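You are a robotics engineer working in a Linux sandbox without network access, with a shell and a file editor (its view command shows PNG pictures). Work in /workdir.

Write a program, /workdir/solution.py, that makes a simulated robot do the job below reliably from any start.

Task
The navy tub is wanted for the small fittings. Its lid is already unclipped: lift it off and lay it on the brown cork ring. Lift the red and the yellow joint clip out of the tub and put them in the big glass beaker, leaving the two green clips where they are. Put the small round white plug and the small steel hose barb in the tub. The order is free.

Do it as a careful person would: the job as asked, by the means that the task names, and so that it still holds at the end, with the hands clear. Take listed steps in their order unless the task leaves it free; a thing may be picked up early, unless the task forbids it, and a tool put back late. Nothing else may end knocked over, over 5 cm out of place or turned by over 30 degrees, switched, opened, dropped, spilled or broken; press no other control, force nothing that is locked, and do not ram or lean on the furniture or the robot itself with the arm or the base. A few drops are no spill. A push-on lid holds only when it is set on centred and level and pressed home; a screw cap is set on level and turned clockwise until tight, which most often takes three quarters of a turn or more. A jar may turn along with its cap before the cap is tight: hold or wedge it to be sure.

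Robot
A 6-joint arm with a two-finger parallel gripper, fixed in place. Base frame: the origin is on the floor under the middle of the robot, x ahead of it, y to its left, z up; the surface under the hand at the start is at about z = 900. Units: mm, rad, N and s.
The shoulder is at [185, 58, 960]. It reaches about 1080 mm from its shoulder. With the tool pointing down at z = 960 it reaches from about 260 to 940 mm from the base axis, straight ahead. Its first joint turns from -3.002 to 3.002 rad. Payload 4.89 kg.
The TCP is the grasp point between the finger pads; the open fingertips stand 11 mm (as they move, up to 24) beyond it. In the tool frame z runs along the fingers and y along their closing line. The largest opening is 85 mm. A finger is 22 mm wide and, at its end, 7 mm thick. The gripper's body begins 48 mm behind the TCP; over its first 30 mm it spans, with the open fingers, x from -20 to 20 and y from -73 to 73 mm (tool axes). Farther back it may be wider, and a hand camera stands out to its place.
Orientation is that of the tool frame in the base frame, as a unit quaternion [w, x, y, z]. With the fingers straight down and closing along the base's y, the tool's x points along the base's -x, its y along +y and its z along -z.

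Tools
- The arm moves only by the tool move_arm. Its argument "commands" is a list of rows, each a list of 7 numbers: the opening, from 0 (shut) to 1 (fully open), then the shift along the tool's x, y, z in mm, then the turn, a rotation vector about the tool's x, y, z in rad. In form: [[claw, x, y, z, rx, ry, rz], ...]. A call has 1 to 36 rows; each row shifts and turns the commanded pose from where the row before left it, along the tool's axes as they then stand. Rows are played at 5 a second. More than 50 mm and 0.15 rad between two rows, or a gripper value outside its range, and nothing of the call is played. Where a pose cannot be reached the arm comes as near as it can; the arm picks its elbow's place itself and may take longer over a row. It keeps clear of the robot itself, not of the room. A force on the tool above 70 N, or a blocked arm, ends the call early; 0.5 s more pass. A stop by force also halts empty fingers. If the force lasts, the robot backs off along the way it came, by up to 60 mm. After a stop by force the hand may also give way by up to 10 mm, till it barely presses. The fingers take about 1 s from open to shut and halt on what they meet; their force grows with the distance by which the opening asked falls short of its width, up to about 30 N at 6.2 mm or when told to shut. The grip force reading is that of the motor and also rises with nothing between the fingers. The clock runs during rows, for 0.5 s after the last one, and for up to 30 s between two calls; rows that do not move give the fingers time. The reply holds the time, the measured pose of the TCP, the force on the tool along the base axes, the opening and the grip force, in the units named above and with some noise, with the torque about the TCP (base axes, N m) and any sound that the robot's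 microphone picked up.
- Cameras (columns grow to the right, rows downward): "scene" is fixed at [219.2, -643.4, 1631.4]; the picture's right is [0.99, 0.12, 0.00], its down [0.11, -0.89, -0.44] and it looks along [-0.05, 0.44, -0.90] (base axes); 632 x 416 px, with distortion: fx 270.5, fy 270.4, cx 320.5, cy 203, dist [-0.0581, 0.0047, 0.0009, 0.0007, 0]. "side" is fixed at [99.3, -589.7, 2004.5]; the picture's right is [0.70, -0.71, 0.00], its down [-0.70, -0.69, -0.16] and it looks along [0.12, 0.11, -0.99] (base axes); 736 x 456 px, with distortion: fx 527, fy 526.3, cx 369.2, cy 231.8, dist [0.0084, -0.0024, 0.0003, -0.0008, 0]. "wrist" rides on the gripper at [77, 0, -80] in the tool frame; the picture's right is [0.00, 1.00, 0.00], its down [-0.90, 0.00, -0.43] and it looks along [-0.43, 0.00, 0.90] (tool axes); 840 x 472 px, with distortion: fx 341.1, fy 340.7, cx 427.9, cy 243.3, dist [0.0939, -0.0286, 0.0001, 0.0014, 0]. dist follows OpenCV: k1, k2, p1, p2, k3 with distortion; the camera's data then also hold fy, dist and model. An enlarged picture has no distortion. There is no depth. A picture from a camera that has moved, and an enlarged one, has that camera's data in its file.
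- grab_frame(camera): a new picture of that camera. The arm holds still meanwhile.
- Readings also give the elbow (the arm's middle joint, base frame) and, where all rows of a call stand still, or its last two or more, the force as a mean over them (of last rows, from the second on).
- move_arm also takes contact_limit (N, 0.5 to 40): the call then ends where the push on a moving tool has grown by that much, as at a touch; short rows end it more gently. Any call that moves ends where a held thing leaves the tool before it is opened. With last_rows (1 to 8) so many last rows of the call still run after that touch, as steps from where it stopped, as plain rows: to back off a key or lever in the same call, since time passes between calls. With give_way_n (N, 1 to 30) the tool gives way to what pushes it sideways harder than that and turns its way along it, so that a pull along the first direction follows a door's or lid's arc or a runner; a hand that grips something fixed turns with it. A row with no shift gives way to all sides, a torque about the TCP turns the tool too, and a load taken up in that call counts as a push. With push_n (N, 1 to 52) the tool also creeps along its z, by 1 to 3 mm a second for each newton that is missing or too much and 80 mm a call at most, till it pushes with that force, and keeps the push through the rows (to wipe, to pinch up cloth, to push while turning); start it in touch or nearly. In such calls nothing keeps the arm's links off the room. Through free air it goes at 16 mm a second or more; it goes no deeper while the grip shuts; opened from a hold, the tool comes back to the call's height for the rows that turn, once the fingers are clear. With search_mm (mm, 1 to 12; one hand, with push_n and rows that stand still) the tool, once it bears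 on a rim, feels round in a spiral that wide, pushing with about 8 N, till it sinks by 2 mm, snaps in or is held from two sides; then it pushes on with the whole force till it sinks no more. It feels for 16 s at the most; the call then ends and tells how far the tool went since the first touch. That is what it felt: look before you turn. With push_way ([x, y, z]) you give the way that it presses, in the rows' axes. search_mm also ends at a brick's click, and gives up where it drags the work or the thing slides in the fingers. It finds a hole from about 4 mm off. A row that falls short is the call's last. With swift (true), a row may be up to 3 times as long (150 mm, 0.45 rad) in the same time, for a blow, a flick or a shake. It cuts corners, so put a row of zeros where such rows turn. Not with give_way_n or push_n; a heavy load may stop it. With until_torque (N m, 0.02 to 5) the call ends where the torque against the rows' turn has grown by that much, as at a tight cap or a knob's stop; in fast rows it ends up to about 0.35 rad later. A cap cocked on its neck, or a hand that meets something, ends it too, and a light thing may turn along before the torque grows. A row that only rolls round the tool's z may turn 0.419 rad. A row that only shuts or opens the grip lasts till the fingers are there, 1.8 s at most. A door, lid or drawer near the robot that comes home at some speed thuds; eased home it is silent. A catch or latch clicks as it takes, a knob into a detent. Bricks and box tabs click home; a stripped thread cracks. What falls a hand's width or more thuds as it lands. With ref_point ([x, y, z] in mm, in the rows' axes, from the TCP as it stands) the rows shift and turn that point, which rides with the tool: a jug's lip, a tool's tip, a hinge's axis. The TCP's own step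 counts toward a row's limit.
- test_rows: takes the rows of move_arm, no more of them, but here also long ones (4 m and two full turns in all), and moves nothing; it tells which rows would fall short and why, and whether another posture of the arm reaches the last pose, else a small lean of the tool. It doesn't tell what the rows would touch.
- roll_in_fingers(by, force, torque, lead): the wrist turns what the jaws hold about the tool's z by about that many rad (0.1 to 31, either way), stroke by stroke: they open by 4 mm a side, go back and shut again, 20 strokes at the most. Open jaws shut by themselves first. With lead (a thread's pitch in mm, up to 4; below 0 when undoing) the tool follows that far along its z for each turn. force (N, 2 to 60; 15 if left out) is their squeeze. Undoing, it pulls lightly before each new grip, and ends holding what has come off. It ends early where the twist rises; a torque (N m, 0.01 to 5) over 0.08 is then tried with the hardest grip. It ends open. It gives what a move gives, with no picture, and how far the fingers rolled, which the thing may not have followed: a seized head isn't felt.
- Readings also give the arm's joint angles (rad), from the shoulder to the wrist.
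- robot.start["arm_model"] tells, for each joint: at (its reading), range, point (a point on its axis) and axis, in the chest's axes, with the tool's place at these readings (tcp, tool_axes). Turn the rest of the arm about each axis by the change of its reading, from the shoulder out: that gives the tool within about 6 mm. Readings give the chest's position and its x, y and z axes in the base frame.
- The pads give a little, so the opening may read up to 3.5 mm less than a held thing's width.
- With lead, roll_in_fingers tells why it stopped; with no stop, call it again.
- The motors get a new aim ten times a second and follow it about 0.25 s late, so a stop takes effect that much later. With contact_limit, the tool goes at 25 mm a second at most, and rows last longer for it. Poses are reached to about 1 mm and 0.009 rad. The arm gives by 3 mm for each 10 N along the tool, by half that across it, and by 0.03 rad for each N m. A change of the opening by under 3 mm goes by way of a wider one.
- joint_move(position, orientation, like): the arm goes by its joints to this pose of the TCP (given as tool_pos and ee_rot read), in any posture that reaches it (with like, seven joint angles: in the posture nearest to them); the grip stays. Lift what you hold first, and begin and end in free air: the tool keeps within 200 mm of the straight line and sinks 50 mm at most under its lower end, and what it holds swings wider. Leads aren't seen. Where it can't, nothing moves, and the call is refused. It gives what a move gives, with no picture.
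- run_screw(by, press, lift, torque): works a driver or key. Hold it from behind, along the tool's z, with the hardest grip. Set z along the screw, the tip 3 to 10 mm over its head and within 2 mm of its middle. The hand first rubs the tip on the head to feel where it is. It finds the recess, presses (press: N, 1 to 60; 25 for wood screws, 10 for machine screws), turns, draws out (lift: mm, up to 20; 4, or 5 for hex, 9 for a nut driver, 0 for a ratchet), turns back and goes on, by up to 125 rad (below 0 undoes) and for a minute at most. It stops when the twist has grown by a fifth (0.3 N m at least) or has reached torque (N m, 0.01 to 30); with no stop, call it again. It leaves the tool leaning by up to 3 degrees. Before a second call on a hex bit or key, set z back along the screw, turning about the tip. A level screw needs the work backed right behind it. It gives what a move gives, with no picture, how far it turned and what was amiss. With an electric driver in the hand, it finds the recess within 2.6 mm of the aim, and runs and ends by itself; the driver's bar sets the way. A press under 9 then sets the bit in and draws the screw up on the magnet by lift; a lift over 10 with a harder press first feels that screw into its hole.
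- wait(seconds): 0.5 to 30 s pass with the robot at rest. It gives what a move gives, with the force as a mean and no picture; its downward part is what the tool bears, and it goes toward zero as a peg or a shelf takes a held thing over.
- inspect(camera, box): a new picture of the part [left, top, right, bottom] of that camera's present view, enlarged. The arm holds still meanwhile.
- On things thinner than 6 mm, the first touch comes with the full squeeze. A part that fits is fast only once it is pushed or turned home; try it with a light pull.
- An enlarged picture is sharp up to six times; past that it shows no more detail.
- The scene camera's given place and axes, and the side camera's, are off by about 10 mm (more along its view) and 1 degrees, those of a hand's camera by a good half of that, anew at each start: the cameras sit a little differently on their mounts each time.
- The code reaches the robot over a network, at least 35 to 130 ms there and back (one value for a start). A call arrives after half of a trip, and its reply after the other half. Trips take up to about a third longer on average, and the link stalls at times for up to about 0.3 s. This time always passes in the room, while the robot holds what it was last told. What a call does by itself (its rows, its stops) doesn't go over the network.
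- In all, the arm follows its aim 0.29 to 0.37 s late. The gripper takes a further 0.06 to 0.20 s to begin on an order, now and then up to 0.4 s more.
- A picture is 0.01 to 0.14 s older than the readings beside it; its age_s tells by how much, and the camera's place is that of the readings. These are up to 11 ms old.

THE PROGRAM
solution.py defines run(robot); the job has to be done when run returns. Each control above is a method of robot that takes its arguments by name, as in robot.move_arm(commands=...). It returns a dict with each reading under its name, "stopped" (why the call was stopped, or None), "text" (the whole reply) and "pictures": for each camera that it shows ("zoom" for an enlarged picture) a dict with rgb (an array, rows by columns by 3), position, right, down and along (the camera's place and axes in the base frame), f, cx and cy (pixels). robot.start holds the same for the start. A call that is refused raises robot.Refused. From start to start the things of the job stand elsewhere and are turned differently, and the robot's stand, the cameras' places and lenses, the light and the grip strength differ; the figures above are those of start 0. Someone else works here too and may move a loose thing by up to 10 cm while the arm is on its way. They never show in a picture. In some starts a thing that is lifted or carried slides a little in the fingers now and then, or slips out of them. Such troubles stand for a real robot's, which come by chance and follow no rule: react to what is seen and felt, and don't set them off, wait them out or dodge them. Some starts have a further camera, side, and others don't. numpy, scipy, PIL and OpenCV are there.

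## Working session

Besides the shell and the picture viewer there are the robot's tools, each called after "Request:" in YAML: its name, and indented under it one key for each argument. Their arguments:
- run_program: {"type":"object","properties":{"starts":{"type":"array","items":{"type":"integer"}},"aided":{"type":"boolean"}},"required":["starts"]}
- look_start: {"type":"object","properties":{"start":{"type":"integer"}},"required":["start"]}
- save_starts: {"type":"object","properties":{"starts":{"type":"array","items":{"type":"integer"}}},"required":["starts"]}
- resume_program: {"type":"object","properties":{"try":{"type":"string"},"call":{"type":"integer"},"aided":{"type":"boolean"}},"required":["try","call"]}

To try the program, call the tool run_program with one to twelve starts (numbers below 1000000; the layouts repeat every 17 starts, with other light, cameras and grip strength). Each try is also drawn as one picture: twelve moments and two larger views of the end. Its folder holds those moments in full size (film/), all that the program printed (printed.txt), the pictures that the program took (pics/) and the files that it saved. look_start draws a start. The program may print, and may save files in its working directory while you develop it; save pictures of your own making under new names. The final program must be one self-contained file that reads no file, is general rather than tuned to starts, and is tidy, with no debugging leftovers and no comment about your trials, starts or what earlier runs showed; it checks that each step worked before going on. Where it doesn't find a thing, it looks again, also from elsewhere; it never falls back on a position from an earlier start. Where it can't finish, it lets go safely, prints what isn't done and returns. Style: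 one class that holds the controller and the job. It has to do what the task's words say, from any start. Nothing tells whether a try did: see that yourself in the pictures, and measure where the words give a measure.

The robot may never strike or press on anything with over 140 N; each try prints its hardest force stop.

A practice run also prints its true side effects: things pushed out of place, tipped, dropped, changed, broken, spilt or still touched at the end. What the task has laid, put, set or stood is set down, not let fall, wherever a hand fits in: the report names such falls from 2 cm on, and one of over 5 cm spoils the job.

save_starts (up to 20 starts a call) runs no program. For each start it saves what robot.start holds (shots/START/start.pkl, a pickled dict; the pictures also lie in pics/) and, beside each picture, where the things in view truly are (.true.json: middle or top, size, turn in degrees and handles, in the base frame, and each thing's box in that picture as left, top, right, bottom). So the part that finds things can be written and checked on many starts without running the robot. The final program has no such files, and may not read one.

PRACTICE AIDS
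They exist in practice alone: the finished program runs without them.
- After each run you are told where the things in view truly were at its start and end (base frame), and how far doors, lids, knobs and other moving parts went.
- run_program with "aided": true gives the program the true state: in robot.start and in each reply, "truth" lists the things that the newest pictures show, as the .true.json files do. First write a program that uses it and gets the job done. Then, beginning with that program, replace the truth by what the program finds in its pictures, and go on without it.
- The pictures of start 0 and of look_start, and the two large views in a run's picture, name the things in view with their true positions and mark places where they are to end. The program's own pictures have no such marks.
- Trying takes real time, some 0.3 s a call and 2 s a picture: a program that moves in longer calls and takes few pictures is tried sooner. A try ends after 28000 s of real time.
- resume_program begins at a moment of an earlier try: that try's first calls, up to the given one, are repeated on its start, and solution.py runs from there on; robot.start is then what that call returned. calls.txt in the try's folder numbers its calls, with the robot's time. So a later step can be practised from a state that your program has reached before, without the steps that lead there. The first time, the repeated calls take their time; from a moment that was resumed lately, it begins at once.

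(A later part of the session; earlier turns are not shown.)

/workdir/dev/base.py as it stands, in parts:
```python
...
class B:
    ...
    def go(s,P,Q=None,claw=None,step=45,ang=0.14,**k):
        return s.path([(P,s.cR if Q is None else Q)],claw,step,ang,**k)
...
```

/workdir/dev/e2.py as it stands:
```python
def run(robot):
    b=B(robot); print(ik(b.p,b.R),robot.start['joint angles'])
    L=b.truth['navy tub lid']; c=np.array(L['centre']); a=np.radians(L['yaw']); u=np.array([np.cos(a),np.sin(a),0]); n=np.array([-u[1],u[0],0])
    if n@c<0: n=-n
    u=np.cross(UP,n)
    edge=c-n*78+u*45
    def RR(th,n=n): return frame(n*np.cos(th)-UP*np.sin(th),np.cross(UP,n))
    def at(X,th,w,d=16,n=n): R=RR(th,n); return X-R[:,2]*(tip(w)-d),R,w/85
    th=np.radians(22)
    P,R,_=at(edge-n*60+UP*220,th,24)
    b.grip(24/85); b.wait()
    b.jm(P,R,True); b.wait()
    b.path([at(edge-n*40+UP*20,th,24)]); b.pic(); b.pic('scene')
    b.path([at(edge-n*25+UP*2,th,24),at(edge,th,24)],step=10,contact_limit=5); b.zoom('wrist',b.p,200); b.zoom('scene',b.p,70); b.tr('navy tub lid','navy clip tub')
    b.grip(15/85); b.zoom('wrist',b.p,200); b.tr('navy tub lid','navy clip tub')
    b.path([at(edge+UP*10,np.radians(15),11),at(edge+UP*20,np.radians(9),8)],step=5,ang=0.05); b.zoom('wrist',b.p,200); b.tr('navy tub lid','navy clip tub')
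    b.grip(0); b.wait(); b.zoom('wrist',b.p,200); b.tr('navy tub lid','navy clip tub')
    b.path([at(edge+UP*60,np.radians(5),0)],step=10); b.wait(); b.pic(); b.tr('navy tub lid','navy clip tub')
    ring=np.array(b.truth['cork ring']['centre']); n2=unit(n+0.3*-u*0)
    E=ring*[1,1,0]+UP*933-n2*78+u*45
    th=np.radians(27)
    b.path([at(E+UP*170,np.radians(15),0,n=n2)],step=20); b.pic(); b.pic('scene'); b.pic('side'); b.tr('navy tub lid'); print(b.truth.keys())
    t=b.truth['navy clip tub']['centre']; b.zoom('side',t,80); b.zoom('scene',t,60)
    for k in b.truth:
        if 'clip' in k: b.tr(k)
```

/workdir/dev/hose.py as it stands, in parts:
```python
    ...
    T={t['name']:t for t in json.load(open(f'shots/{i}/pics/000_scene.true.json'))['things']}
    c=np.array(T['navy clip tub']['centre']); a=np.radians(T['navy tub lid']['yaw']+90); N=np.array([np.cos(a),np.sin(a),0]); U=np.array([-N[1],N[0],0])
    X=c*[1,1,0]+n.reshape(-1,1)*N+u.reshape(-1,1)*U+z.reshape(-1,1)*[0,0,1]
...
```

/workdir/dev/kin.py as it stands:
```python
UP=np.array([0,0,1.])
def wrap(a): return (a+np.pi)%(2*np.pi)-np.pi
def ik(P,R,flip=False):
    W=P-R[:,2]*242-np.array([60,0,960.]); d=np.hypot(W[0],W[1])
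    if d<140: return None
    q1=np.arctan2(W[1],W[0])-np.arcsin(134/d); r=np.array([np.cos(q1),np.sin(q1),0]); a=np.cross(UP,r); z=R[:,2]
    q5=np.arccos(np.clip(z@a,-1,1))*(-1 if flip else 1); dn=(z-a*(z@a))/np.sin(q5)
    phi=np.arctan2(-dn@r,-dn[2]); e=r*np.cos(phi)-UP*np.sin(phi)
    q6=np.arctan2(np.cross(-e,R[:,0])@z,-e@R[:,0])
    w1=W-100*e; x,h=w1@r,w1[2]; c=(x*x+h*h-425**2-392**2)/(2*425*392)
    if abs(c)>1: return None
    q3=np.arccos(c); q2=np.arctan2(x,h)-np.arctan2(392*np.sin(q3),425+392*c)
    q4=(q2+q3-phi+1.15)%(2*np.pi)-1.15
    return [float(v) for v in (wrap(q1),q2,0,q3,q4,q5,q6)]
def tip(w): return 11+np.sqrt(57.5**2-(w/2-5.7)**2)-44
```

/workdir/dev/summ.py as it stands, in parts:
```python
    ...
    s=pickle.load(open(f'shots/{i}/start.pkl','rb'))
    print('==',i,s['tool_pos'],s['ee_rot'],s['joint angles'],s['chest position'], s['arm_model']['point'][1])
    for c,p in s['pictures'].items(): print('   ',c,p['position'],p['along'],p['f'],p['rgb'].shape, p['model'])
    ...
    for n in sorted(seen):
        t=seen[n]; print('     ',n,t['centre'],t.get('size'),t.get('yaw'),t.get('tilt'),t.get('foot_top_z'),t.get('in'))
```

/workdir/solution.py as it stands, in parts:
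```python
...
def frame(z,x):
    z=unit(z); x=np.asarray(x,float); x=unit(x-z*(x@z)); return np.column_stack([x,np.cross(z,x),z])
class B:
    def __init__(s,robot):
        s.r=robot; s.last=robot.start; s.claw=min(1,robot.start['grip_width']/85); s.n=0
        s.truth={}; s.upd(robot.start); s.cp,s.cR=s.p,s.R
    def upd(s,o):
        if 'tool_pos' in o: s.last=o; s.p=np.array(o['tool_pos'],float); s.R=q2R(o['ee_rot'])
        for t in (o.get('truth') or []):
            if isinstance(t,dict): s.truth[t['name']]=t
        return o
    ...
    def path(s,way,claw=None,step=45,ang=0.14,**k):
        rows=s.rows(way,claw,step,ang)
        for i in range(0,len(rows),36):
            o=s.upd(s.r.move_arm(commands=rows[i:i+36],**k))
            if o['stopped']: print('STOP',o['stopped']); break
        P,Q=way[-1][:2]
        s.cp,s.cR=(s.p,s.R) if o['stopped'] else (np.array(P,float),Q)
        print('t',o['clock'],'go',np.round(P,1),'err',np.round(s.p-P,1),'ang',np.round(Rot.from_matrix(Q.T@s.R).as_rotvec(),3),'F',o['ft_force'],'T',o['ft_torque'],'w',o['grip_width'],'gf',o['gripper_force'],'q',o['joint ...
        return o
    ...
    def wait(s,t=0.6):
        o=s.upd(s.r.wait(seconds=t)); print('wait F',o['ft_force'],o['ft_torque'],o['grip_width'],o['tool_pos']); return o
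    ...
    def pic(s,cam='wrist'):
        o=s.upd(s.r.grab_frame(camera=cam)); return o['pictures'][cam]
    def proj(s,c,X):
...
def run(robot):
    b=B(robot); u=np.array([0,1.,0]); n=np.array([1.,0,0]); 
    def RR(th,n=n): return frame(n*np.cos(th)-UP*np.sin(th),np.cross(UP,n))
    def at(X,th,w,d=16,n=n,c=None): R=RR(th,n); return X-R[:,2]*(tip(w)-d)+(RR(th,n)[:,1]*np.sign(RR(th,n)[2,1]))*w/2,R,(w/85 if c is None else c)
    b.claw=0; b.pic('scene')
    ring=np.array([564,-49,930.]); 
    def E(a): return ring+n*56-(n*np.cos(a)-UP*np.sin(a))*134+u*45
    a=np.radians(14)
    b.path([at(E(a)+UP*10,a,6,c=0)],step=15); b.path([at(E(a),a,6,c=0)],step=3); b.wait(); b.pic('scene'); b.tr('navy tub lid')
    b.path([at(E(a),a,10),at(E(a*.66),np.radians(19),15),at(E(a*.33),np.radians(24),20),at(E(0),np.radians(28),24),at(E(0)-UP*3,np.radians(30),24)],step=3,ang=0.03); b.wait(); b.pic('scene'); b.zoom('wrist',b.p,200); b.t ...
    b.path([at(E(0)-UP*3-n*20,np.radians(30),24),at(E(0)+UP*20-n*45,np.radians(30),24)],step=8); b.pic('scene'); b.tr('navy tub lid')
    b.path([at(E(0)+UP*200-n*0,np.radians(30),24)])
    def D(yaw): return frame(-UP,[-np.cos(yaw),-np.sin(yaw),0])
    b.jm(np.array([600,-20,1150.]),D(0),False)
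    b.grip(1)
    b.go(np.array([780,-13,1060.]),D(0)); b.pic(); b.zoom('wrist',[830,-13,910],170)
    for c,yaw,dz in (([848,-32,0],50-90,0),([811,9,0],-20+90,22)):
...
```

```bash
cd /workdir
cat > dev/p0_head.py <<'E'
"""Lay the tub's lid on the cork ring, move the red and the yellow clip into the
beaker, and put the plug and the hose barb in the tub.  Units: mm, rad, N, s."""

import cv2
import numpy as np
from scipy import ndimage, optimize
from scipy.spatial.transform import Rotation

UP = np.array([0.0, 0.0, 1.0])
BENCH = 900.0
FULL_OPEN = 85.0

# Sizes of the things: half length, half width, corner radius, height.
LID = (105.5, 78.0, 20.0, 6.0)
TUB = (103.5, 76.0, 18.0, 40.0)
TUB_FLOOR = 4.0
RING = (56.0, 56.0, 56.0, 30.0)
BEAKER = (44.5, 44.5, 44.5, 120.0)
BEAKER_BORE = 41.0
SMALL = {"red clip": (16.0, 18.0), "yellow clip": (16.0, 18.0), "green clip": (16.0, 18.0),
         "plug": (13.5, 20.0), "barb": (10.5, 26.0)}  # radius, height

# Fixed lab gear over the bench, as chains of balls: (behind the tub's place, left of it,
# height over the bench, radius).  The vacuum hose, its valves, and the evaporator.
GEAR = (((-118, -300, 579, 27), (-157, -175, 582, 27), (-146, -100, 551, 27), (-117, 0, 479, 27),
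         (-83, 100, 404, 27), (-50, 200, 356, 27), (-37, 275, 332, 27)),
        ((-140, 266, 355, 30), (-60, 310, 360, 45), (-40, 270, 0, 20)),
        ((-63, -430, 160, 75), (-63, -430, 600, 90)),
        ((-60, -640, 40, 170), (-60, -640, 160, 150)))

PINCH_DEPTH = 16.0  # how far the pads reach over the lid's edge
PINCH_OPEN = 26.0


class Trouble(Exception):
    """A step did not work; the job looks again and tries anew."""


def unit(v):
    return np.asarray(v, float) / np.linalg.norm(v)


def heading(angle):
    return np.array([np.cos(angle), np.sin(angle), 0.0])


def bearing(v):
    return float(np.arctan2(v[1], v[0]))


def wrap(angle):
    return (angle + np.pi) % (2 * np.pi) - np.pi


def turn(axis, angle):
    return Rotation.from_rotvec(np.asarray(axis, float) * angle).as_matrix()


def at_height(p, z):
    return np.array([p[0], p[1], z], float)


def apart(a, b):
    return float(np.hypot(a[0] - b[0], a[1] - b[1]))


def tip_reach(width):
    """How far the fingertips stand beyond the TCP at this opening."""
    return np.sqrt(57.5 ** 2 - (width / 2 - 5.7) ** 2) - 33.0


E
cat > dev/p1_arm.py <<'E'
class Job:
    """The controller and the job.

    A pose is (position, rotation matrix).  A thing is a dict with "pos" (the middle of its
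    underside), "yaw" (the way across its width) and "size" (as LID).
    """

    def __init__(self, robot):
        self.robot = robot
        self.read(robot.start)
        self.aim = (self.pos, self.rot)
        self.opening = self.width
        self.things = {}
        self.gear = np.zeros((0, 4))
        self.clutter = np.zeros((0, 2))
        self.load = np.zeros((0, 4))
        self.mount = np.zeros(6)
        model = robot.start["arm_model"]
        point, side = np.array(model["point"]), np.array(model["axis"][1])
        self.shoulder = np.array(robot.start["chest position"]) + point[0]
        self.side_step = (point[5] - point[0]) @ side
        self.upper_arm, self.forearm, self.wrist_link = (
            np.linalg.norm(np.cross(point[b] - point[a], side)) for a, b in ((1, 3), (3, 4), (4, 5)))
        self.hand_length = abs((np.array(model["tcp"]) - point[5]) @ np.array(model["axis"][6]))
        self.joint_range = np.array(model["range"])

    # ------------------------------------------------------------------ the arm's shape

    def solve(self, pose, flipped):
        """Joint angles and balls (x, y, z, r) round the links, or None out of easy reach.

        With the wrist flipped, its first joint lies above a level tool instead of below it.
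        """
        pos, rot = pose
        tool = rot[:, 2]
        centre = pos - tool * self.hand_length - self.shoulder
        distance = np.hypot(centre[0], centre[1])
        if distance < self.side_step + 40:
            return None
        q1 = bearing(centre) - np.arcsin(self.side_step / distance)
        out, left = heading(q1), heading(q1 + np.pi / 2)
        q5 = np.arccos(np.clip(tool @ left, -1, 1)) * (-1 if flipped else 1)
        if abs(np.sin(q5)) < 0.3:
            return None
        sink = (tool - left * (tool @ left)) / np.sin(q5)
        pitch = np.arctan2(-sink @ out, -sink[2])
        link = out * np.cos(pitch) - UP * np.sin(pitch)
        q6 = np.arctan2(np.cross(rot[:, 0], link) @ tool, -link @ rot[:, 0])
        wrist = centre - link * self.wrist_link
        a, b, x, z = self.upper_arm, self.forearm, wrist @ out, wrist[2]
        bend = (x * x + z * z - a * a - b * b) / (2 * a * b)
        if abs(bend) > np.cos(0.3):
            return None
        q3 = np.arccos(bend)
        q2 = np.arctan2(x, z) - np.arctan2(b * np.sin(q3), a + b * bend)
        q4 = wrap(q2 + q3 - pitch - 1.8) + 1.8
        joints = np.array([wrap(q1), q2, 0.0, q3, q4, q5, q6])
        inside = np.abs(joints - self.joint_range.mean(1)) <= np.ptp(self.joint_range, axis=1) * 0.485
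        if not inside.all():
            return None
        elbow = a * (out * np.sin(q2) + UP * np.cos(q2))
        corner = wrist - left * self.side_step
        links = np.vstack([np.linspace(centre, wrist - link * 20, 5),
                           np.linspace(wrist, corner - left * 15, 5), np.linspace(corner, elbow, 10)])
        return joints, np.column_stack([links + self.shoulder, np.full(len(links), 44.0)])

    @staticmethod
    def hand_balls(width):
        """Balls round the fingers, the hand and its camera, in the tool frame."""
        half, tip = width / 2, tip_reach(width)
        swing = 0.7 - np.arcsin((half - 5.7) / 57.5) - 0.12
        knuckle_y, knuckle_z = 30.6 + 31.7 * np.cos(swing), -83.5 + 31.7 * np.sin(swing)
        finger = [(7.5, half + 3.5, tip - 3.5, 3.7), (5.5, half + 7.5, tip - 13, 6), (5.5, half + 8, tip - 22, 6),
                  (5.5, half + 9, tip - 33, 6), (13, half + 8, tip - 44, 7), (7, half + 17, tip - 46, 7),
                  (7, half + 25.5, tip - 51, 7), (7, (half + 25.5 + knuckle_y) / 2, (tip - 51 + knuckle_z) / 2, 7),
                  (7, knuckle_y, knuckle_z, 7)]
        balls = [(x * i, y * j, z, r) for x, y, z, r in finger for i in (-1, 1) for j in (-1, 1)]
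        balls += [(0, 0, -72, 24)] + [(0, 0, z, 39) for z in (-105, -130, -155, -185, -215, -245, -262)]
        balls += [(84, 0, -94, 26), (52, 0, -110, 16), (-50, 0, -100, 24)]
        return np.array(balls, float)

    @staticmethod
    def gap_to(thing, points, hollow=False):
        """Distances from points to an upright rounded box, or to its walls alone."""
        length, width, corner, height = thing["size"]
        d = points - thing["pos"]
        x = np.abs(d @ heading(thing["yaw"] + np.pi / 2)) - length + corner
        y = np.abs(d @ heading(thing["yaw"])) - width + corner
        flat = np.hypot(np.maximum(x, 0), np.maximum(y, 0)) + np.minimum(np.maximum(x, y), 0) - corner
        if hollow:
            flat = np.abs(flat + 1.5) - 1.5
        over = np.maximum(d[:, 2] - height, -d[:, 2])
        return np.hypot(np.maximum(flat, 0), np.maximum(over, 0)) + np.minimum(np.maximum(flat, over), 0)

    def balls_at(self, pose, width):
        balls = np.vstack([self.hand_balls(width), self.load])
        return np.column_stack([balls[:, :3] @ pose[1].T + pose[0], balls[:, 3]])

    def clearance(self, poses, width, flipped, skip=(), wary=0.0):
        """The least gap between the robot with its load and the room over these poses.

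        With wary, the beaker counts as that much wider, since someone may have moved it.
        """
        balls = []
        for pose in poses:
            arm = self.solve(pose, flipped)
            if arm is None:
                return -1000.0
            balls += [arm[1], self.balls_at(pose, width)]
        balls = np.vstack(balls)
        points, gaps = balls[:, :3], [np.full(len(balls), 1000.0)]
        for name, thing in self.things.items():
            if name not in skip:
                if name == "beaker":
                    thing = dict(thing, size=np.add(thing["size"], (wary + 4, wary + 4, wary + 4, 0)))
                gaps.append(self.gap_to(thing, points, hollow=name == "tub"))
        if len(self.gear):
            gaps.append((np.linalg.norm(points[:, None] - self.gear[:, :3], axis=2) - self.gear[:, 3]).min(1))
        return float((np.min(gaps, axis=0) - balls[:, 3]).min())

    def upright(self, pos, closing=None):
        """The pose at pos with the fingers down, leaning out only as far as the reach needs.

        The fingers close along the bearing closing; the camera stays on the robot's side.
        """
        radial = bearing(pos - self.shoulder)
        yaw = radial if closing is None else radial + wrap(2 * (closing - np.pi / 2 - radial)) / 2
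        rot = np.column_stack([-heading(yaw), heading(yaw + np.pi / 2), -UP])
        for lean in np.radians(np.arange(0, 45, 2)):
            pose = (np.array(pos, float), turn(heading(radial - np.pi / 2), lean) @ rot)
            arm = self.solve(pose, False)
            if arm is not None and arm[0][3] > 0.45:
                return pose
        raise Trouble("a place is out of reach")

    # ------------------------------------------------------------------ moving

    def read(self, reply):
        w, x, y, z = reply["ee_rot"]
        self.pos = np.array(reply["tool_pos"], float)
        self.rot = Rotation.from_quat([x, y, z, w]).as_matrix()
        self.width = reply["grip_width"]
        self.flipped = reply["joint angles"][5] < 0
        return reply

    @staticmethod
    def between(a, b, share):
        swing = Rotation.from_matrix(a[1].T @ b[1]).as_rotvec()
        return a[0] + (b[0] - a[0]) * share, a[1] @ turn(swing, share)

    def sample(self, way, step, ease=False):
        """Poses along the way, at most step apart; with ease, closer together at its ends."""
        lengths = [max(np.linalg.norm(b[0] - a[0]), 320 * Rotation.from_matrix(a[1].T @ b[1]).magnitude(), 1e-6)
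                   for a, b in zip(way, way[1:])]
        marks = np.concatenate([[0], np.cumsum(lengths)])
        count = int(np.ceil(marks[-1] / step))
        strides = [0.3, 0.7] + [1] * max(count - 2, 0) + [0.6, 0.3, 0.1] if ease else [1] * count
        poses = []
        for s in np.cumsum(strides) / np.sum(strides) * marks[-1]:
            i = min(np.searchsorted(marks, s), len(lengths)) - 1
            poses.append(self.between(way[i], way[i + 1], (s - marks[i]) / lengths[i]))
        return poses

    def play(self, poses, **limits):
        """Plays one row for each pose.  Returns why the arm stopped early, or None."""
        for first in range(0, len(poses), 36):
            rows = []
            for pos, rot in poses[first:first + 36]:
                shift = self.aim[1].T @ (pos - self.aim[0])
                swing = Rotation.from_matrix(self.aim[1].T @ rot).as_rotvec()
                rows.append([float(v) for v in (min(self.opening / FULL_OPEN, 1.0), *shift, *swing)])
                self.aim = (pos, rot)
            stopped = self.read(self.robot.move_arm(commands=rows, **limits))["stopped"]
            if stopped or np.linalg.norm(self.pos - self.aim[0]) > 8:
                self.aim = (self.pos, self.rot)
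                return stopped or "the arm fell short"
        return None

    def move(self, *way, step=40.0):
        stopped = self.play(self.sample([self.aim, *way], step, ease=True))
        if stopped:
            raise Trouble(stopped)

    def feel(self, *way, step=5.0, force=3.0):
        """Moves slowly and stops at a touch.  Returns how much of the way is left."""
        self.play(self.sample([self.aim, *way], step), contact_limit=force)
        return float(np.linalg.norm(way[-1][0] - self.aim[0]))

    def grip(self, opening):
        self.opening = float(np.clip(opening, 0, FULL_OPEN))
        self.play([self.aim])

    def shifted(self, shift):
        return self.aim[0] + shift, self.aim[1]

    def route(self, goal, start=None, flipped=None, skip=()):
        """The way to goal with the best clearance, and that clearance.

        Ways are tried at several heights, straight or by the tub's front right corner,
        where the hose overhead is highest.
        """
        start = start or self.aim
        flipped = self.flipped if flipped is None else flipped
        ends = [self.solve(pose, flipped) for pose in (start, goal)]
        half = self.between(start, goal, 0.5)[1]
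        middle = (start[0] + goal[0]) / 2
        vias = [middle] + ([self.gate] if len(self.gear) else [])
        options = []
        for via in vias:
            for height in BENCH + np.array([90.0, 140.0, 185.0]):
                pos, rot = at_height(via, max(height, middle[2] if via is middle else 0)), half
                if not flipped and all(ends):
                    rot = self.upright(pos)[1]
                    roll = (ends[0][0][6] + ends[1][0][6]) / 2 - self.solve((pos, rot), False)[0][6]
                    rot = rot @ turn(UP, roll)
                first, last = ((at_height(p, max(p[2], height)), r) for p, r in (start, goal))
                for way in ([(pos, rot), goal], [first, (pos, rot), goal], [(pos, rot), last, goal],
                            [first, (pos, rot), last, goal]):
                    length = sum(np.linalg.norm(b[0] - a[0]) for a, b in zip([start] + way, way))
                    options.append((length + height, way))
        best = (-np.inf, None, None)
        for _, way in sorted(options, key=lambda option: option[0]):
            poses = self.sample([start] + way, 30.0)
            gap = self.clearance(poses, self.width, flipped, skip)
            score = min(gap, 18.0)
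            if score > best[0] - 4:
                score += 4 * (self.clearance(poses, self.width, flipped, skip, wary=100.0) > min(gap, 8.0) - 1)
            if score > best[0] + 0.5:
                best = (score, way, gap)
            if score >= 22:
                break
        return best[1:]

    def travel(self, goal, step=40.0, skip=()):
        way, gap = self.route(goal, skip=skip)
        if gap < min(0.0, self.clearance([self.aim], self.width, self.flipped, skip) - 1):
            raise Trouble("there is no free way")
        self.move(*way, step=step)

    def change_posture(self, pose, flipped):
        """Goes by the joints to this pose, which flips the wrist over or back."""
        x, y, z, w = Rotation.from_matrix(pose[1]).as_quat()
        stopped = self.read(self.robot.joint_move(
            position=pose[0].tolist(), orientation=[float(v) for v in (w, x, y, z)],
            like=self.solve(pose, flipped)[0].tolist()))["stopped"]
        self.aim = (self.pos, self.rot) if stopped else pose
        if stopped or self.flipped != flipped:
            raise Trouble("the wrist did not turn over")

    def place_gear(self, tub):
        back, left = heading(tub["yaw"]), heading(tub["yaw"] + np.pi / 2)
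        origin = at_height(tub["pos"], BENCH)
        balls = np.vstack([np.linspace(a, b, 6) for chain in GEAR for a, b in zip(chain, chain[1:])])
        self.gear = np.column_stack([origin + balls[:, :3] @ np.array([back, left, UP]), balls[:, 3]])
        self.gate = origin - back * 90 - left * 110

E
cat > dev/p3_job.py <<'E'
    # ------------------------------------------------------------------ the lid

    @staticmethod
    def pinch_pose(edge, yaw, hold, pitch, width, gap=0.0):
        """The pose with the lower pad gap under the point edge of a lid that points along yaw.

        hold is (place along the edge, skew of the fingers, side of the camera).
        """
        _, skew, side = hold
        along, across = heading(yaw + skew), heading(yaw + skew + np.pi / 2) * side
        rot = turn(heading(yaw + np.pi / 2), pitch) @ np.column_stack([across, UP * side, along])
        return edge - rot[:, 2] * (tip_reach(width) - PINCH_DEPTH) + rot[:, 1] * side * (width / 2 - gap), rot

    def lifting_poses(self, lid, hold, pitch):
        """Poses to hover, slide over the edge, close in, tilt the lid, and raise it."""
        yaw, back = lid["yaw"], heading(lid["yaw"] + hold[1])
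        edge = lid["pos"] - heading(yaw) * LID[1] + heading(yaw + np.pi / 2) * hold[0]
        rise = 15 + 160 * (pitch - np.radians(23))
        tilt = np.arcsin(rise / 150)
        return [self.pinch_pose(edge + shift, yaw, hold, angle, width, gap) for shift, angle, width, gap in (
            (UP * 90 - back * 25, np.radians(35), PINCH_OPEN, 6), (UP * 8 - back * 24, pitch, PINCH_OPEN, 6),
            (UP * 0, pitch, PINCH_OPEN, 6), (UP * 0, pitch, 15, 0), (UP * rise, tilt + 0.02, 9, 0),
            (UP * (rise + 50), tilt, LID[3], 0))]

    def laying_poses(self, middle, yaw, hold, pitch):
        """Poses to hover, touch the ring's far rim, lower the loose lid flat, and draw back."""
        back, left = heading(yaw), heading(yaw + np.pi / 2)
        ring = self.things["ring"]
        reach = RING[0] - 4 + (ring["pos"] - middle) @ back
        pivot = at_height(middle, BENCH + RING[3]) + back * reach + left * hold[0]
        tilt = np.radians(14)

        def edge(angle):
            return pivot - (back * np.cos(angle) - UP * np.sin(angle)) * (LID[1] + reach)

        away = -heading(yaw + hold[1])
        return [self.pinch_pose(point, yaw, hold, angle, width, gap) for point, angle, width, gap in (
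            (edge(tilt) + UP * 60, tilt, LID[3], 0), (edge(tilt), tilt, LID[3], 0), (edge(tilt), tilt, 16, 0),
            (edge(tilt / 2), (tilt + pitch) / 2, 16, 0), (edge(tilt / 2), (tilt + pitch) / 2, 24, 0),
            (edge(0), pitch, 24, 0), (edge(0), pitch, 24, 4), (edge(0) + away * 24, pitch, 24, 4),
            (edge(0) + away * 30 + UP * 90, pitch, 24, 4))]

    def bench_gap(self, pose, width):
        """How far the hand stays over the bench and whatever else lies on it."""
        balls = self.balls_at(pose, width)
        gaps = balls[:, 2] - balls[:, 3] - BENCH
        if len(self.clutter):
            aside = np.linalg.norm(balls[:, None, :2] - self.clutter, axis=2).min(1) - balls[:, 3] - 4
            gaps = np.minimum(gaps, np.maximum(aside, gaps - 20))
        return gaps.min()

    def plan_lifting(self):
        lid, best = self.things["lid"], (-np.inf, None)
        for along in (0, -15, 15, -30, 30, -45, 45, -60, 60, -72, 72):
            for skew in np.radians([0, 12, 24]) * -np.sign(along or 1):
                for side in (1, -1):
                    for pitch in np.radians([23, 29, 36]):
                        hold = (along, skew, side)
                        cost = abs(along) * 0.06 + abs(skew) * 4 + (pitch - 0.4) * 35 + (side < 0) * 0.2
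                        if 15 - cost < best[0]:
                            continue
                        poses = self.lifting_poses(lid, hold, pitch)
                        gap = min(self.clearance(poses[:3], PINCH_OPEN, True, ("lid", "tub")),
                                  self.clearance(poses[3:], 10, True, ("lid", "tub")),
                                  self.bench_gap(poses[2], PINCH_OPEN) + 8)
                        if min(gap, 15) - cost > best[0]:
                            best = (min(gap, 15) - cost, (hold, pitch, gap))
        if best[1] is None or best[1][2] < 2:
            raise Trouble("the lid's edge is hemmed in")
        return best[1][:2]

    def plan_laying(self, hold, present):
        """Where, which way round and how steeply to lay the lid so that all stays clear."""
        ring, best = self.things["ring"], (-np.inf, None)
        load, self.load = self.load, np.zeros((0, 4))
        outline = self.outline(LID, 48)
        for swing in np.radians(sorted(range(-75, 76, 5), key=abs)):
            yaw = present + swing
            for shift in [UP * 0] + [heading(a) * r for r in (8, 16) for a in np.arange(8) * np.pi / 4 + yaw]:
                middle = at_height(ring["pos"] + shift, BENCH + RING[3])
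                rim = middle + outline @ turn(UP, yaw).T
                room = min(self.gap_to(thing, rim - UP * 8).min() * (1 if name in ("tub", "beaker") else 0.4)
                           for name, thing in self.things.items() if name not in ("ring", "lid"))
                for pitch in np.radians([29, 36]):
                    cost = abs(swing) * 3 + np.linalg.norm(shift) * 0.45 + (pitch - 0.5) * 15
                    if min(room, 16) - cost <= best[0]:
                        continue
                    poses = self.laying_poses(middle, yaw, hold, pitch)
                    gap = min(self.clearance(poses[:2] + poses[6:], 24, True, ("lid", "ring")), room,
                              self.bench_gap(poses[6], 24) + 8)
                    if min(gap, 16) - cost > best[0] and self.reachable(poses[0], poses[6]):
                        best = (min(gap, 16) - cost, (middle, yaw, pitch, gap))
        self.load = load
        if best[1] is None or best[1][3] < -5:
            raise Trouble("there is no room for the lid on the ring")
        return best[1][:3]

    def reachable(self, *poses):
        """Whether the flipped wrist keeps clear of the robot's own shoulder and upper arm."""
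        for pose in poses:
            joints, links = self.solve(pose, True)
            out, left = heading(joints[0]), heading(joints[0] + np.pi / 2)
            root = self.shoulder + left * self.side_step
            body = np.vstack([np.linspace(root, root + 300 * (out * np.sin(joints[1]) + UP * np.cos(joints[1])), 7),
                              self.shoulder, self.shoulder - UP * 80])
            wrist = np.vstack([links[:5, :3], pose[0] - pose[1][:, 2] * (self.hand_length + 20)])
            if np.linalg.norm(wrist[:, None] - body, axis=2).min() < 135:
                return False
        return True

    @staticmethod
    def outline(size, count):
        """Points round a rounded box, with x across its width and y along its length."""
        length, width, corner, _ = size
        angles = np.linspace(0, np.pi / 2, 9)
        arcs = [np.column_stack([np.cos(angles + k * np.pi / 2), np.sin(angles + k * np.pi / 2)]) * corner
                + np.array([width - corner, length - corner]) * signs
                for k, signs in enumerate(((1, 1), (-1, 1), (-1, -1), (1, -1)))]
        loop = np.vstack(arcs + [arcs[0][:1]])
        marks = np.concatenate([[0], np.cumsum(np.linalg.norm(np.diff(loop, axis=0), axis=1))])
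        spots = np.linspace(0, marks[-1], count, endpoint=False)
        return np.column_stack([np.interp(spots, marks, loop[:, 0]), np.interp(spots, marks, loop[:, 1]), spots * 0])

    def open_air(self, flipped):
        """A pose high over the bench's front, where the wrist has room to turn over."""
        yaw = bearing(self.gate - self.shoulder)
        if not flipped:
            return self.upright(at_height(self.shoulder + heading(yaw) * 420, BENCH + 300))
        edge = at_height(self.shoulder + heading(yaw) * 560, BENCH + 260)
        return self.pinch_pose(edge, yaw, (0, 0, 1), np.radians(25), PINCH_OPEN)

    def take_posture(self, flipped):
        if self.flipped != flipped:
            self.travel(self.open_air(self.flipped))
            self.change_posture(self.open_air(flipped), flipped)

    def lift_lid(self):
        self.grip(PINCH_OPEN)
        self.take_posture(True)
        for _ in range(4):
            seen = {name: thing["pos"] for name, thing in self.things.items()}
            hold, pitch = self.plan_lifting()
            self.travel(self.lifting_poses(self.things["lid"], hold, pitch)[0])
            self.see_lid()
            if all(apart(self.things[name]["pos"], pos) < 10 for name, pos in seen.items()):
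                break
        _, before, around, closed, tilted, raised = self.lifting_poses(self.things["lid"], hold, pitch)
        self.move(self.between(self.aim, before, 0.6), step=25)
        if self.feel(before, around) > 4:
            self.move(self.shifted(UP * 10 - heading(self.things["lid"]["yaw"]) * 25), step=10)
            self.move(self.shifted(UP * 80), step=20)
            raise Trouble("the hand met something on its way to the lid's edge")
        self.opening = 15
        self.move(closed, step=5)
        self.opening = 9
        self.move(tilted, step=16)
        self.grip(0)
        self.move(raised, step=12)
        if not 3 < self.width < 10:
            raise Trouble("the lid is not in the fingers")
        lid = self.things.pop("lid")
        flat = self.pinch_pose(heading(np.pi / 2) * hold[0] - heading(0) * LID[1], 0.0, hold, 0.0, LID[3])
        rim = (self.outline(LID, 28) + UP * 3 - flat[0]) @ flat[1]
        self.load = np.column_stack([rim, np.full(len(rim), 4.0)])
        return hold, lid["yaw"]

    def lay_lid(self, hold, yaw):
        for _ in range(4):
            seen = self.things["ring"]["pos"]
            middle, facing, pitch = self.plan_laying(hold, yaw)
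            self.travel(self.laying_poses(middle, facing, hold, pitch)[0], step=25)
            self.see_ring()
            if apart(self.things["ring"]["pos"], seen) < 6:
                break
        middle = middle + self.things["ring"]["pos"] - seen
        _, touch, loose, half, looser, flat, free, back, clear = self.laying_poses(middle, facing, hold, pitch)
        if self.width < 3:
            raise Trouble("the lid has left the fingers")
        self.move(self.between(self.aim, touch, 0.7), step=15)
        self.feel(touch, step=4)
        self.load = np.zeros((0, 4))
        self.things["lid"] = {"pos": middle, "yaw": facing, "size": LID}
        self.opening = 16
        self.move(loose, half, step=14)
        self.opening = 24
        self.move(looser, flat, free, step=14)
        self.move(back, step=8)
        self.move(clear, step=25)

    # ------------------------------------------------------------------ the small things

    def grasp_pose(self, name):
        """The pose and opening that take a small thing with the most room round the fingers."""
        thing, best = self.things[name], (-np.inf, None)
        for closing, width, cost in thing["grips"]:
            for spare in (20, 14, 9):
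                tips = thing["pos"] + UP * thing["bite"]
                rot = self.upright(tips + UP * 24, closing)[1]
                pose = (tips - rot[:, 2] * tip_reach(width), rot)
                gap = self.clearance([pose], width + spare, False, (name,))
                score = min(gap, 8) + spare * 0.25 - cost
                if score > best[0]:
                    best = (score, (pose, width + spare, gap))
        if best[1][2] < -3:
            raise Trouble(f"the {name} is hemmed in")
        return best[1][:2]

    def over(self, pose):
        """The pose above this one from which the hand comes down on it."""
        pos = at_height(pose[0], max(BENCH + 92, pose[0][2] + 45))
        return self.upright(pos, bearing(pose[1][:, 1]))

    def pick(self, name):
        for _ in range(4):
            seen = self.things[name]["pos"]
            pose, opening = self.grasp_pose(name)
            self.opening = max(opening, 60)
            self.travel(self.over(pose))
            self.see_small(name)
            if apart(self.things[name]["pos"], seen) < 8:
                break
        pose, self.opening = self.grasp_pose(name)
        above = self.over(pose)
        self.move(above, self.between(above, pose, 0.25), step=15)
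        if self.feel(pose) > 5:
            self.move(above, step=15)
            raise Trouble(f"the fingers met something on their way down to the {name}")
        self.grip(0)
        thing = self.things.pop(name)
        self.hang = self.pos[2] - thing["pos"][2]
        self.held_rot = self.aim[1]
        self.load = np.array([[0, 0, self.hang - 12, 14.0]])
        self.move(above, step=15)
        if self.width < 6:
            raise Trouble(f"the {name} is not in the fingers")

    def put_in_beaker(self, name):
        for _ in range(4):
            seen = self.things["beaker"]["pos"]
            self.travel(self.upright(seen + UP * (BEAKER[3] + 65)), step=30)
            self.see_beaker()
            if apart(self.things["beaker"]["pos"], seen) < 8:
                break
        if self.width < 6:
            raise Trouble(f"the {name} has left the fingers")
        rim = self.things["beaker"]["pos"] + UP * BEAKER[3]
        release = self.width + 6
        balls = self.hand_balls(release)
        wide = balls[np.hypot(balls[:, 0], balls[:, 1]) + balls[:, 3] > BEAKER_BORE - 2]
        above, low = (self.upright(rim + UP * z) for z in (65, (wide[:, 2] + wide[:, 3]).max() + 2))
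        self.move(above, self.upright(rim + UP * (self.hang + 10)), step=15)
        if self.feel(low) > 12:
            self.move(above, step=15)
            raise Trouble("the hand met the beaker's rim")
        self.grip(release)
        self.load = np.zeros((0, 4))
        self.play([self.aim] * 2)
        self.move(above, step=12)

    def free_spot(self, name):
        """The pose that stands the held thing on the tub's floor with the most room."""
        tub, best = self.things["tub"], (-np.inf, None)
        for x in range(-40, 41, 10):
            for y in range(-60, 41, 10):
                spot = tub["pos"] + heading(tub["yaw"]) * x + heading(tub["yaw"] + np.pi / 2) * y
                for closing in tub["yaw"] + np.array([np.pi / 2, np.pi / 4, -np.pi / 4]):
                    cost = np.hypot(x, y) * 0.04 + x * 0.02 + (closing < tub["yaw"] + 1)
                    if 15 - cost > best[0]:
                        pose = self.upright(spot + UP * (TUB_FLOOR + self.hang), closing)
                        gap = self.clearance([pose, self.over(pose)], self.width + 12, False)
                        if min(gap, 15) - cost > best[0]:
                            best = (min(gap, 15) - cost, pose)
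        return best[1]

    def put_in_tub(self, name):
        for _ in range(4):
            seen = self.things["tub"]["pos"]
            self.travel(self.over(self.free_spot(name)), step=30)
            self.see_tub()
            if apart(self.things["tub"]["pos"], seen) < 8:
                break
        if self.width < 6:
            raise Trouble(f"the {name} has left the fingers")
        pose = self.free_spot(name)
        above = self.over(pose)
        self.move(above, self.between(above, pose, 0.5), step=15)
        self.feel((pose[0] - UP * 3, pose[1]), step=3)
        radius, height = SMALL[name]
        self.things[name] = {"pos": at_height(self.pos + self.rot[:, 2] * self.hang, BENCH + TUB_FLOOR),
                             "yaw": 0.0, "size": (radius, radius, radius, height)}
        self.grip(self.width + 12)
        self.load = np.zeros((0, 4))
        self.move(above, step=12)

    def do(self):
        self.survey()
        self.lay_lid(*self.lift_lid())
        self.take_posture(False)
        self.opening = FULL_OPEN
        self.see_laid_lid()
        for name in ("red clip", "yellow clip"):
            self.opening = FULL_OPEN
            self.travel(self.upright(self.things["tub"]["pos"] + UP * 100 - heading(self.things["tub"]["yaw"] + np.pi / 2) * 15))
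            self.see_tub()
            self.pick(name)
            self.put_in_beaker(name)
            self.see_beaker()
        for name in ("plug", "barb"):
            self.opening = FULL_OPEN
            self.look_down_on(name)
            self.pick(name)
            self.put_in_tub(name)
            self.see_tub()
        self.travel(self.open_air(False))
E
cat > dev/d_aided.py <<'E'


import pickle, traceback
class Dev(Job):
    n=0
    def read(self, reply):
        self.clock=reply['clock']
        if reply.get('stopped'): print('  STOP t',self.clock,reply['stopped'][:110],np.round(reply['tool_pos']))
        if 'sound' in reply['text'] or 'heard' in reply['text']: print('  SOUND',[l for l in reply['text'].split('\n') if 'sound' in l or 'heard' in l])
        self.upd(reply)
        return super().read(reply)
    def upd(self,o):
        if not hasattr(self,'T'): self.T={}
        self.clips=[t for t in o.get('truth') or [] if t['name']=='joint clip'] or getattr(self,'clips',[])
        for t in o.get('truth') or []: self.T[t['name']]=t
    def snap(self,tag,cam='wrist',box=None):
        o=self.robot.grab_frame(camera=cam) if box is None else self.robot.inspect(camera=cam,box=box)
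        self.upd(o); p=list(o['pictures'].values())[0]
        q=dict(p); q['rgb']=cv2.imencode('.png',p['rgb'])[1]
        pickle.dump(dict(pic=q,pos=self.pos,rot=self.rot,width=self.width,truth=o.get('truth'),tag=tag),open(f'v{self.n:02d}_{tag}.pkl','wb')); self.n+=1
        return p
    def take(self,name):
        full={'lid':'navy tub lid','tub':'navy clip tub','ring':'cork ring','beaker':'big beaker','plug':'white blanking plug','barb':'steel hose barb'}[name]
        self.put(name,self.T[full])
    def put(self,name,t):
        pos=at_height(t['centre'],t['foot_top_z'][0]); yaw=np.radians(t['yaw']+90)
        if name in ('lid','tub') and heading(yaw)@pos<0: yaw+=np.pi
        size={'lid':LID,'tub':TUB,'ring':RING,'beaker':BEAKER}.get(name) or (SMALL[name.rstrip('12')][0],)*3+(SMALL[name.rstrip('12')][1],)
        th=dict(pos=pos,yaw=yaw,size=size)
        if 'clip' in name: th.update(grips=[(yaw+np.pi/2+d,32,abs(d)*6) for d in (0,.3,-.3)],bite=7)
        if name=='plug': th.update(grips=[(bearing(pos)+np.pi/2+d,27,abs(d)) for d in (0,.5,-.5,1,-1,1.5)],bite=4)
        if name=='barb': th.update(grips=[(yaw+d*np.pi/3,18,abs(np.cos(yaw+d*np.pi/3-bearing(pos)))) for d in (0,1,2)],bite=2)
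        if name in self.things and apart(self.things[name]['pos'],pos)>5: print('  MOVED',name,'t',self.clock,np.round(self.things[name]['pos']),'->',pos,'tcp',np.round(self.pos))
        self.things[name]=th
    def survey(self):
        for n in ('lid','tub','ring','beaker','plug','barb'): self.take(n)
        self.place_gear(dict(self.things['tub'],yaw=self.things['lid']['yaw']))
        a=bearing(self.things['lid']['pos']-self.shoulder)
        spots=[(0.4,380,330),(-0.15,450,300),(-0.65,390,330)]
        if bearing(self.pos-self.shoulder)<a-0.15: spots=spots[::-1]
        for d,r,z in spots:
            self.travel(self.upright(at_height(self.shoulder+heading(a+d)*r,BENCH+z))); self.snap('survey')
        for n in ('lid','tub','ring','beaker','plug','barb'): self.take(n)
    def see_lid(self):
        self.snap('lid'); self.take('lid'); self.take('ring'); self.take('tub'); self.take('beaker')
    def see_ring(self):
        self.snap('ring'); self.take('ring'); self.take('beaker'); print('  held lid',self.T['navy tub lid'],self.width)
    def see_laid_lid(self):
        self.travel(self.upright(at_height(self.things['lid']['pos']-unit(at_height(self.things['lid']['pos'],0))*60,BENCH+200))); self.snap('laid'); self.take('lid'); print('  LAID',self.T['navy tub lid'],self.things['ring']['pos'])
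    def see_beaker(self):
        self.snap('beaker'); self.take('beaker')
    def see_tub(self,tag='tub'):
        p=self.snap(tag); self.take('tub'); k=0
        for t in self.clips:
            if 'box' not in t or apart(t['centre'],self.things['tub']['pos'])>110 or t['centre'][2]>930: continue
            l,tp,r,b=np.maximum(t['box'],0); h=cv2.cvtColor(np.ascontiguousarray(p['rgb'][tp:b+1,l:r+1]),cv2.COLOR_RGB2HSV).reshape(-1,3); h=h[(h[:,1]>110)&(h[:,2]>50)][:,0]
            c=[((h<9)|(h>170)).sum(),((h>12)&(h<34)).sum(),((h>45)&(h<90)).sum()]
            if max(c)<30: continue
            name=['red clip','yellow clip','green clip'][int(np.argmax(c))]
            if name=='green clip': name+='1' if (t['centre']-self.things['tub']['pos'])@heading(self.things['tub']['yaw']+np.pi/2)>0 else '2'
            if name not in self.things:
                d=(t['centre']-self.things['tub']['pos'])@turn(UP,self.things['tub']['yaw']); print('  clip',name,np.round(d),round(t['yaw']-np.degrees(self.things['tub']['yaw'])))
            self.put(name,t)
    def see_small(self,name):
        if 'clip' in name: self.see_tub('clip')
        else: self.snap('hover_'+name); self.take(name)
    def look_down_on(self,name):
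        for _ in range(3):
            p=self.things[name]['pos']; self.travel(self.upright(at_height(p+unit(at_height(p-self.shoulder,0))*77,BENCH+110)))
            self.snap('down_'+name); self.snap('zoom_'+name,box=[308,10,548,170]); self.take(name)
            if apart(p,self.things[name]['pos'])<10: break
    def plan_lifting(self):
        r=super().plan_lifting(); print('  lift plan',np.round(r[0],2),round(np.degrees(r[1]))); return r
    def plan_laying(self,hold,present):
        r=super().plan_laying(hold,present); print('  lay plan',np.round(r[0]-self.things['ring']['pos']),round(np.degrees(r[1]-present)),round(np.degrees(r[2]))); return r
    def route(self,*a,**k):
        r=super().route(*a,**k)
        if r[1]<10: print('  route gap',round(r[1],1),'to',np.round(a[0][0]))
        return r
    def pick(self,name):
        super().pick(name); print('  picked',name,'t',self.clock,'w',self.width,'hang',round(self.hang,1))
    def grip(self,o):
        if o>0 and len(self.load): print('  release at',self.pos,'w',self.width)
        super().grip(o)


def run(robot):
    j=Dev(robot)
    try: j.do()
    except Trouble as e:
        print('TROUBLE',e,'t',j.clock,j.pos,j.width); print(traceback.format_exc().split('\n')[3:-2:2])
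        j.robot.wait(seconds=2); j.snap('trouble'); j.snap('trouble_scene','scene')
E
cat dev/p0_head.py dev/p1_arm.py dev/p3_job.py dev/d_aided.py > solution.py; python3 -c "import ast;ast.parse(open('solution.py').read())"
```

```text
(no output)
```

Request:
run_program:
  starts: [6]
  aided: true

```text
start 6: the program ran to its end; ended at 10 s after 8 calls; force stops 0; side effects: none; picture: runs/007_start6/film.png
truly, at the start (base frame, mm): navy tub lid middle [597.0, -618.0, 943.0], turned -135.0 degrees; cork ring middle [504.0, -514.0, 915.0], turned 45.0 degrees; big beaker middle [287.0, -518.0, 960.0], turned 80.0 degrees; white blanking plug middle [351.0, -421.0, 910.0], turned 23.0 degrees; navy clip tub middle [613.0, -631.0, 920.0], turned -132.0 degrees; steel hose barb middle [417.0, -284.0, 913.0], turned 48.0 degrees; yellow vent valve middle [713.0, -355.0, 1259.0], turned to 0.0 degrees (shut 0.0, open 90.0); red vacuum valve middle [782.0, -357.0, 1268.0], turned to 0.0 degrees (shut 0.0, open 90.0); marker pen middle [580.0, -325.0, 909.0], turned -110.0 degrees
truly, at the end (base frame, mm): navy tub lid middle [597.0, -618.0, 943.0], turned -135.0 degrees; cork ring middle [504.0, -514.0, 915.0], turned 45.0 degrees; big beaker middle [287.0, -518.0, 960.0], turned 80.0 degrees; white blanking plug middle [351.0, -421.0, 910.0], turned 23.0 degrees; navy clip tub middle [613.0, -631.0, 920.0], turned -132.0 degrees; steel hose barb middle [417.0, -284.0, 913.0], turned 48.0 degrees
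truly, parts that move: yellow vent valve turns from 0 (shut) to 90 (open) degrees: 0 at the start, 0 to 0 on the way, 0 at the end; red vacuum valve turns from 0 (shut) to 90 (open) degrees: 0 at the start, 0 to 0 on the way, 0 at the end
TROUBLE the arm fell short t 6.9 [ 133.5 -387.  1222.3] 85.0
['         ~~~~^^', '    self.survey()', '  File "solution.py", line 683, in survey', '    ~~~~~~~~~~~^^^^^^^^^^^^^^^^^^^^^^^^^^^^^^^^^^^^^^^^^^^^^^^^^^^^^^^^^^^^^^^', '    self.move(*way, step=step)', '  File "solution.py", line 253, in move']
```

```bash
cd /workdir; python3 - <<'E'
s=open('dev/d_aided.py').read()
s=s.replace("        self.clock=reply['clock']\n","        self.clock=reply['clock']; self.text=reply['text']\n").replace("print(traceback.format_exc().split('\\n')[3:-2:2])","print([f.name for f in traceback.extract_tb(e.__traceback__)]); print(j.text)")
open('dev/d_aided.py','w').write(s)
E
cat dev/p0_head.py dev/p1_arm.py dev/p3_job.py dev/d_aided.py > solution.py
```

```text
(no output)
```

Request:
run_program:
  starts: [6]
  aided: true

```text
start 6: the program ran to its end; ended at 10 s after 8 calls; force stops 0; side effects: none; picture: runs/008_start6/film.png
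truly, at the start (base frame, mm): navy tub lid middle [597.0, -618.0, 943.0], turned -135.0 degrees; cork ring middle [504.0, -514.0, 915.0], turned 45.0 degrees; big beaker middle [287.0, -518.0, 960.0], turned 80.0 degrees; white blanking plug middle [351.0, -421.0, 910.0], turned 23.0 degrees; navy clip tub middle [613.0, -631.0, 920.0], turned -132.0 degrees; steel hose barb middle [417.0, -284.0, 913.0], turned 48.0 degrees; yellow vent valve middle [713.0, -355.0, 1259.0], turned to 0.0 degrees (shut 0.0, open 90.0); red vacuum valve middle [782.0, -357.0, 1268.0], turned to 0.0 degrees (shut 0.0, open 90.0); marker pen middle [580.0, -325.0, 909.0], turned -110.0 degrees
truly, at the end (base frame, mm): navy tub lid middle [597.0, -618.0, 943.0], turned -135.0 degrees; cork ring middle [504.0, -514.0, 915.0], turned 45.0 degrees; big beaker middle [287.0, -518.0, 960.0], turned 80.0 degrees; white blanking plug middle [351.0, -421.0, 910.0], turned 23.0 degrees; navy clip tub middle [613.0, -631.0, 920.0], turned -132.0 degrees; steel hose barb middle [417.0, -284.0, 913.0], turned 48.0 degrees
truly, parts that move: yellow vent valve turns from 0 (shut) to 90 (open) degrees: 0 at the start, 0 to 0 on the way, 0 at the end; red vacuum valve turns from 0 (shut) to 90 (open) degrees: 0 at the start, 0 to 0 on the way, 0 at the end
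TROUBLE the arm fell short t 6.8 [ 132.9 -387.4 1222. ] 85.0
['run', 'do', 'survey', 'travel', 'move']
clock: 6.8
tool_pos: [132.9, -387.4, 1222.0]
ee_rot: [0.001, 0.641, 0.768, -0.001]
ft_force: [0.4, 0.0, 0.1]
ft_torque: [0.01, -0.02, -0.01]
grip_width: 85.0
gripper_force: 0.0
joint angles: [-1.731, -0.264, 0.0, 1.593, 1.333, 1.571, -0.34]
elbow: [84.4, 107.8, 1371.1]
out of reach, approached as far as the arm can: row 6 (row 6: the arm would meet the robot's body; short by 10.0 mm and 0.017 rad)
joints allow a turn about the tool's z of: [3.316, -2.618]
chest position: [0.1, 0.1, 960.0]
chest axes: [[1.0, -0.0001, 0.0], [0.0001, 1.0, 0.0], [0.0, 0.0, 1.0]]
```

```bash
cd /workdir; python3 - <<'E'
import pickle,numpy as np,cv2
s=pickle.load(open('shots/0/start.pkl','rb'))['pictures']
def ray(c,u,v):
    K=np.array([[c['f'],0,c['cx']],[0,c['fy'],c['cy']],[0,0,1]]); x,y=cv2.undistortPoints(np.array([[[u,v]]],float),K,c['dist'])[0,0]
    return c['right']*x+c['down']*y+c['along']
n1=np.cross(ray(s['scene'],245,180),ray(s['scene'],181,5)); n2=np.cross(ray(s['side'],178,243),ray(s['side'],20,180))
for z in (800,1000,1200,1400,1600):
    print(np.linalg.solve([n1,n2,[0,0,1]],[n1@s['scene']['position'],n2@s['side']['position'],z]))
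E
cat > dev/e4.py <<'E'
def run(robot):
    b=B(robot)
    def D(yaw): return frame(-UP,[-np.cos(yaw),-np.sin(yaw),0])
    b.go(np.array([450,-300,1100.]),D(-0.6))
    for z in (950,1010,1090,1150,1220,1300):
      for r in (330,400,480,600,750):
        way=[(np.array([60+r*np.cos(a),r*np.sin(a),z]),D(a)) for a in np.arange(-0.6,-2.2,-0.04)]
        rows=b.rows(way[:1],step=3000,ang=3)
        cp,cR=b.cp,b.cR; b.cp,b.cR=way[0]; rows+=b.rows(way[1:36],step=3000,ang=3); b.cp,b.cR=cp,cR
        t=robot.test_rows(commands=rows)['text']
        import re
        m=re.search(r'rows? (\d+)',t)
        if m:
            P,R=way[int(m.group(1))-1]; q=ik(P,R); print(z,r,round(-0.6-0.04*(int(m.group(1))-1),2),np.round(q,2)[[0,1,3]],t[:90].replace('\n',' '))
        else: print(z,r,t[:50])
E
cat dev/base.py dev/kin.py dev/e4.py > solution.py
```

```text
[   7.34847369 -375.98523458  800.        ]
[ -18.12461152 -315.77437442 1000.        ]
[ -43.59769672 -255.56351425 1200.        ]
[ -69.07078193 -195.35265408 1400.        ]
[ -94.54386714 -135.14179391 1600.        ]
```

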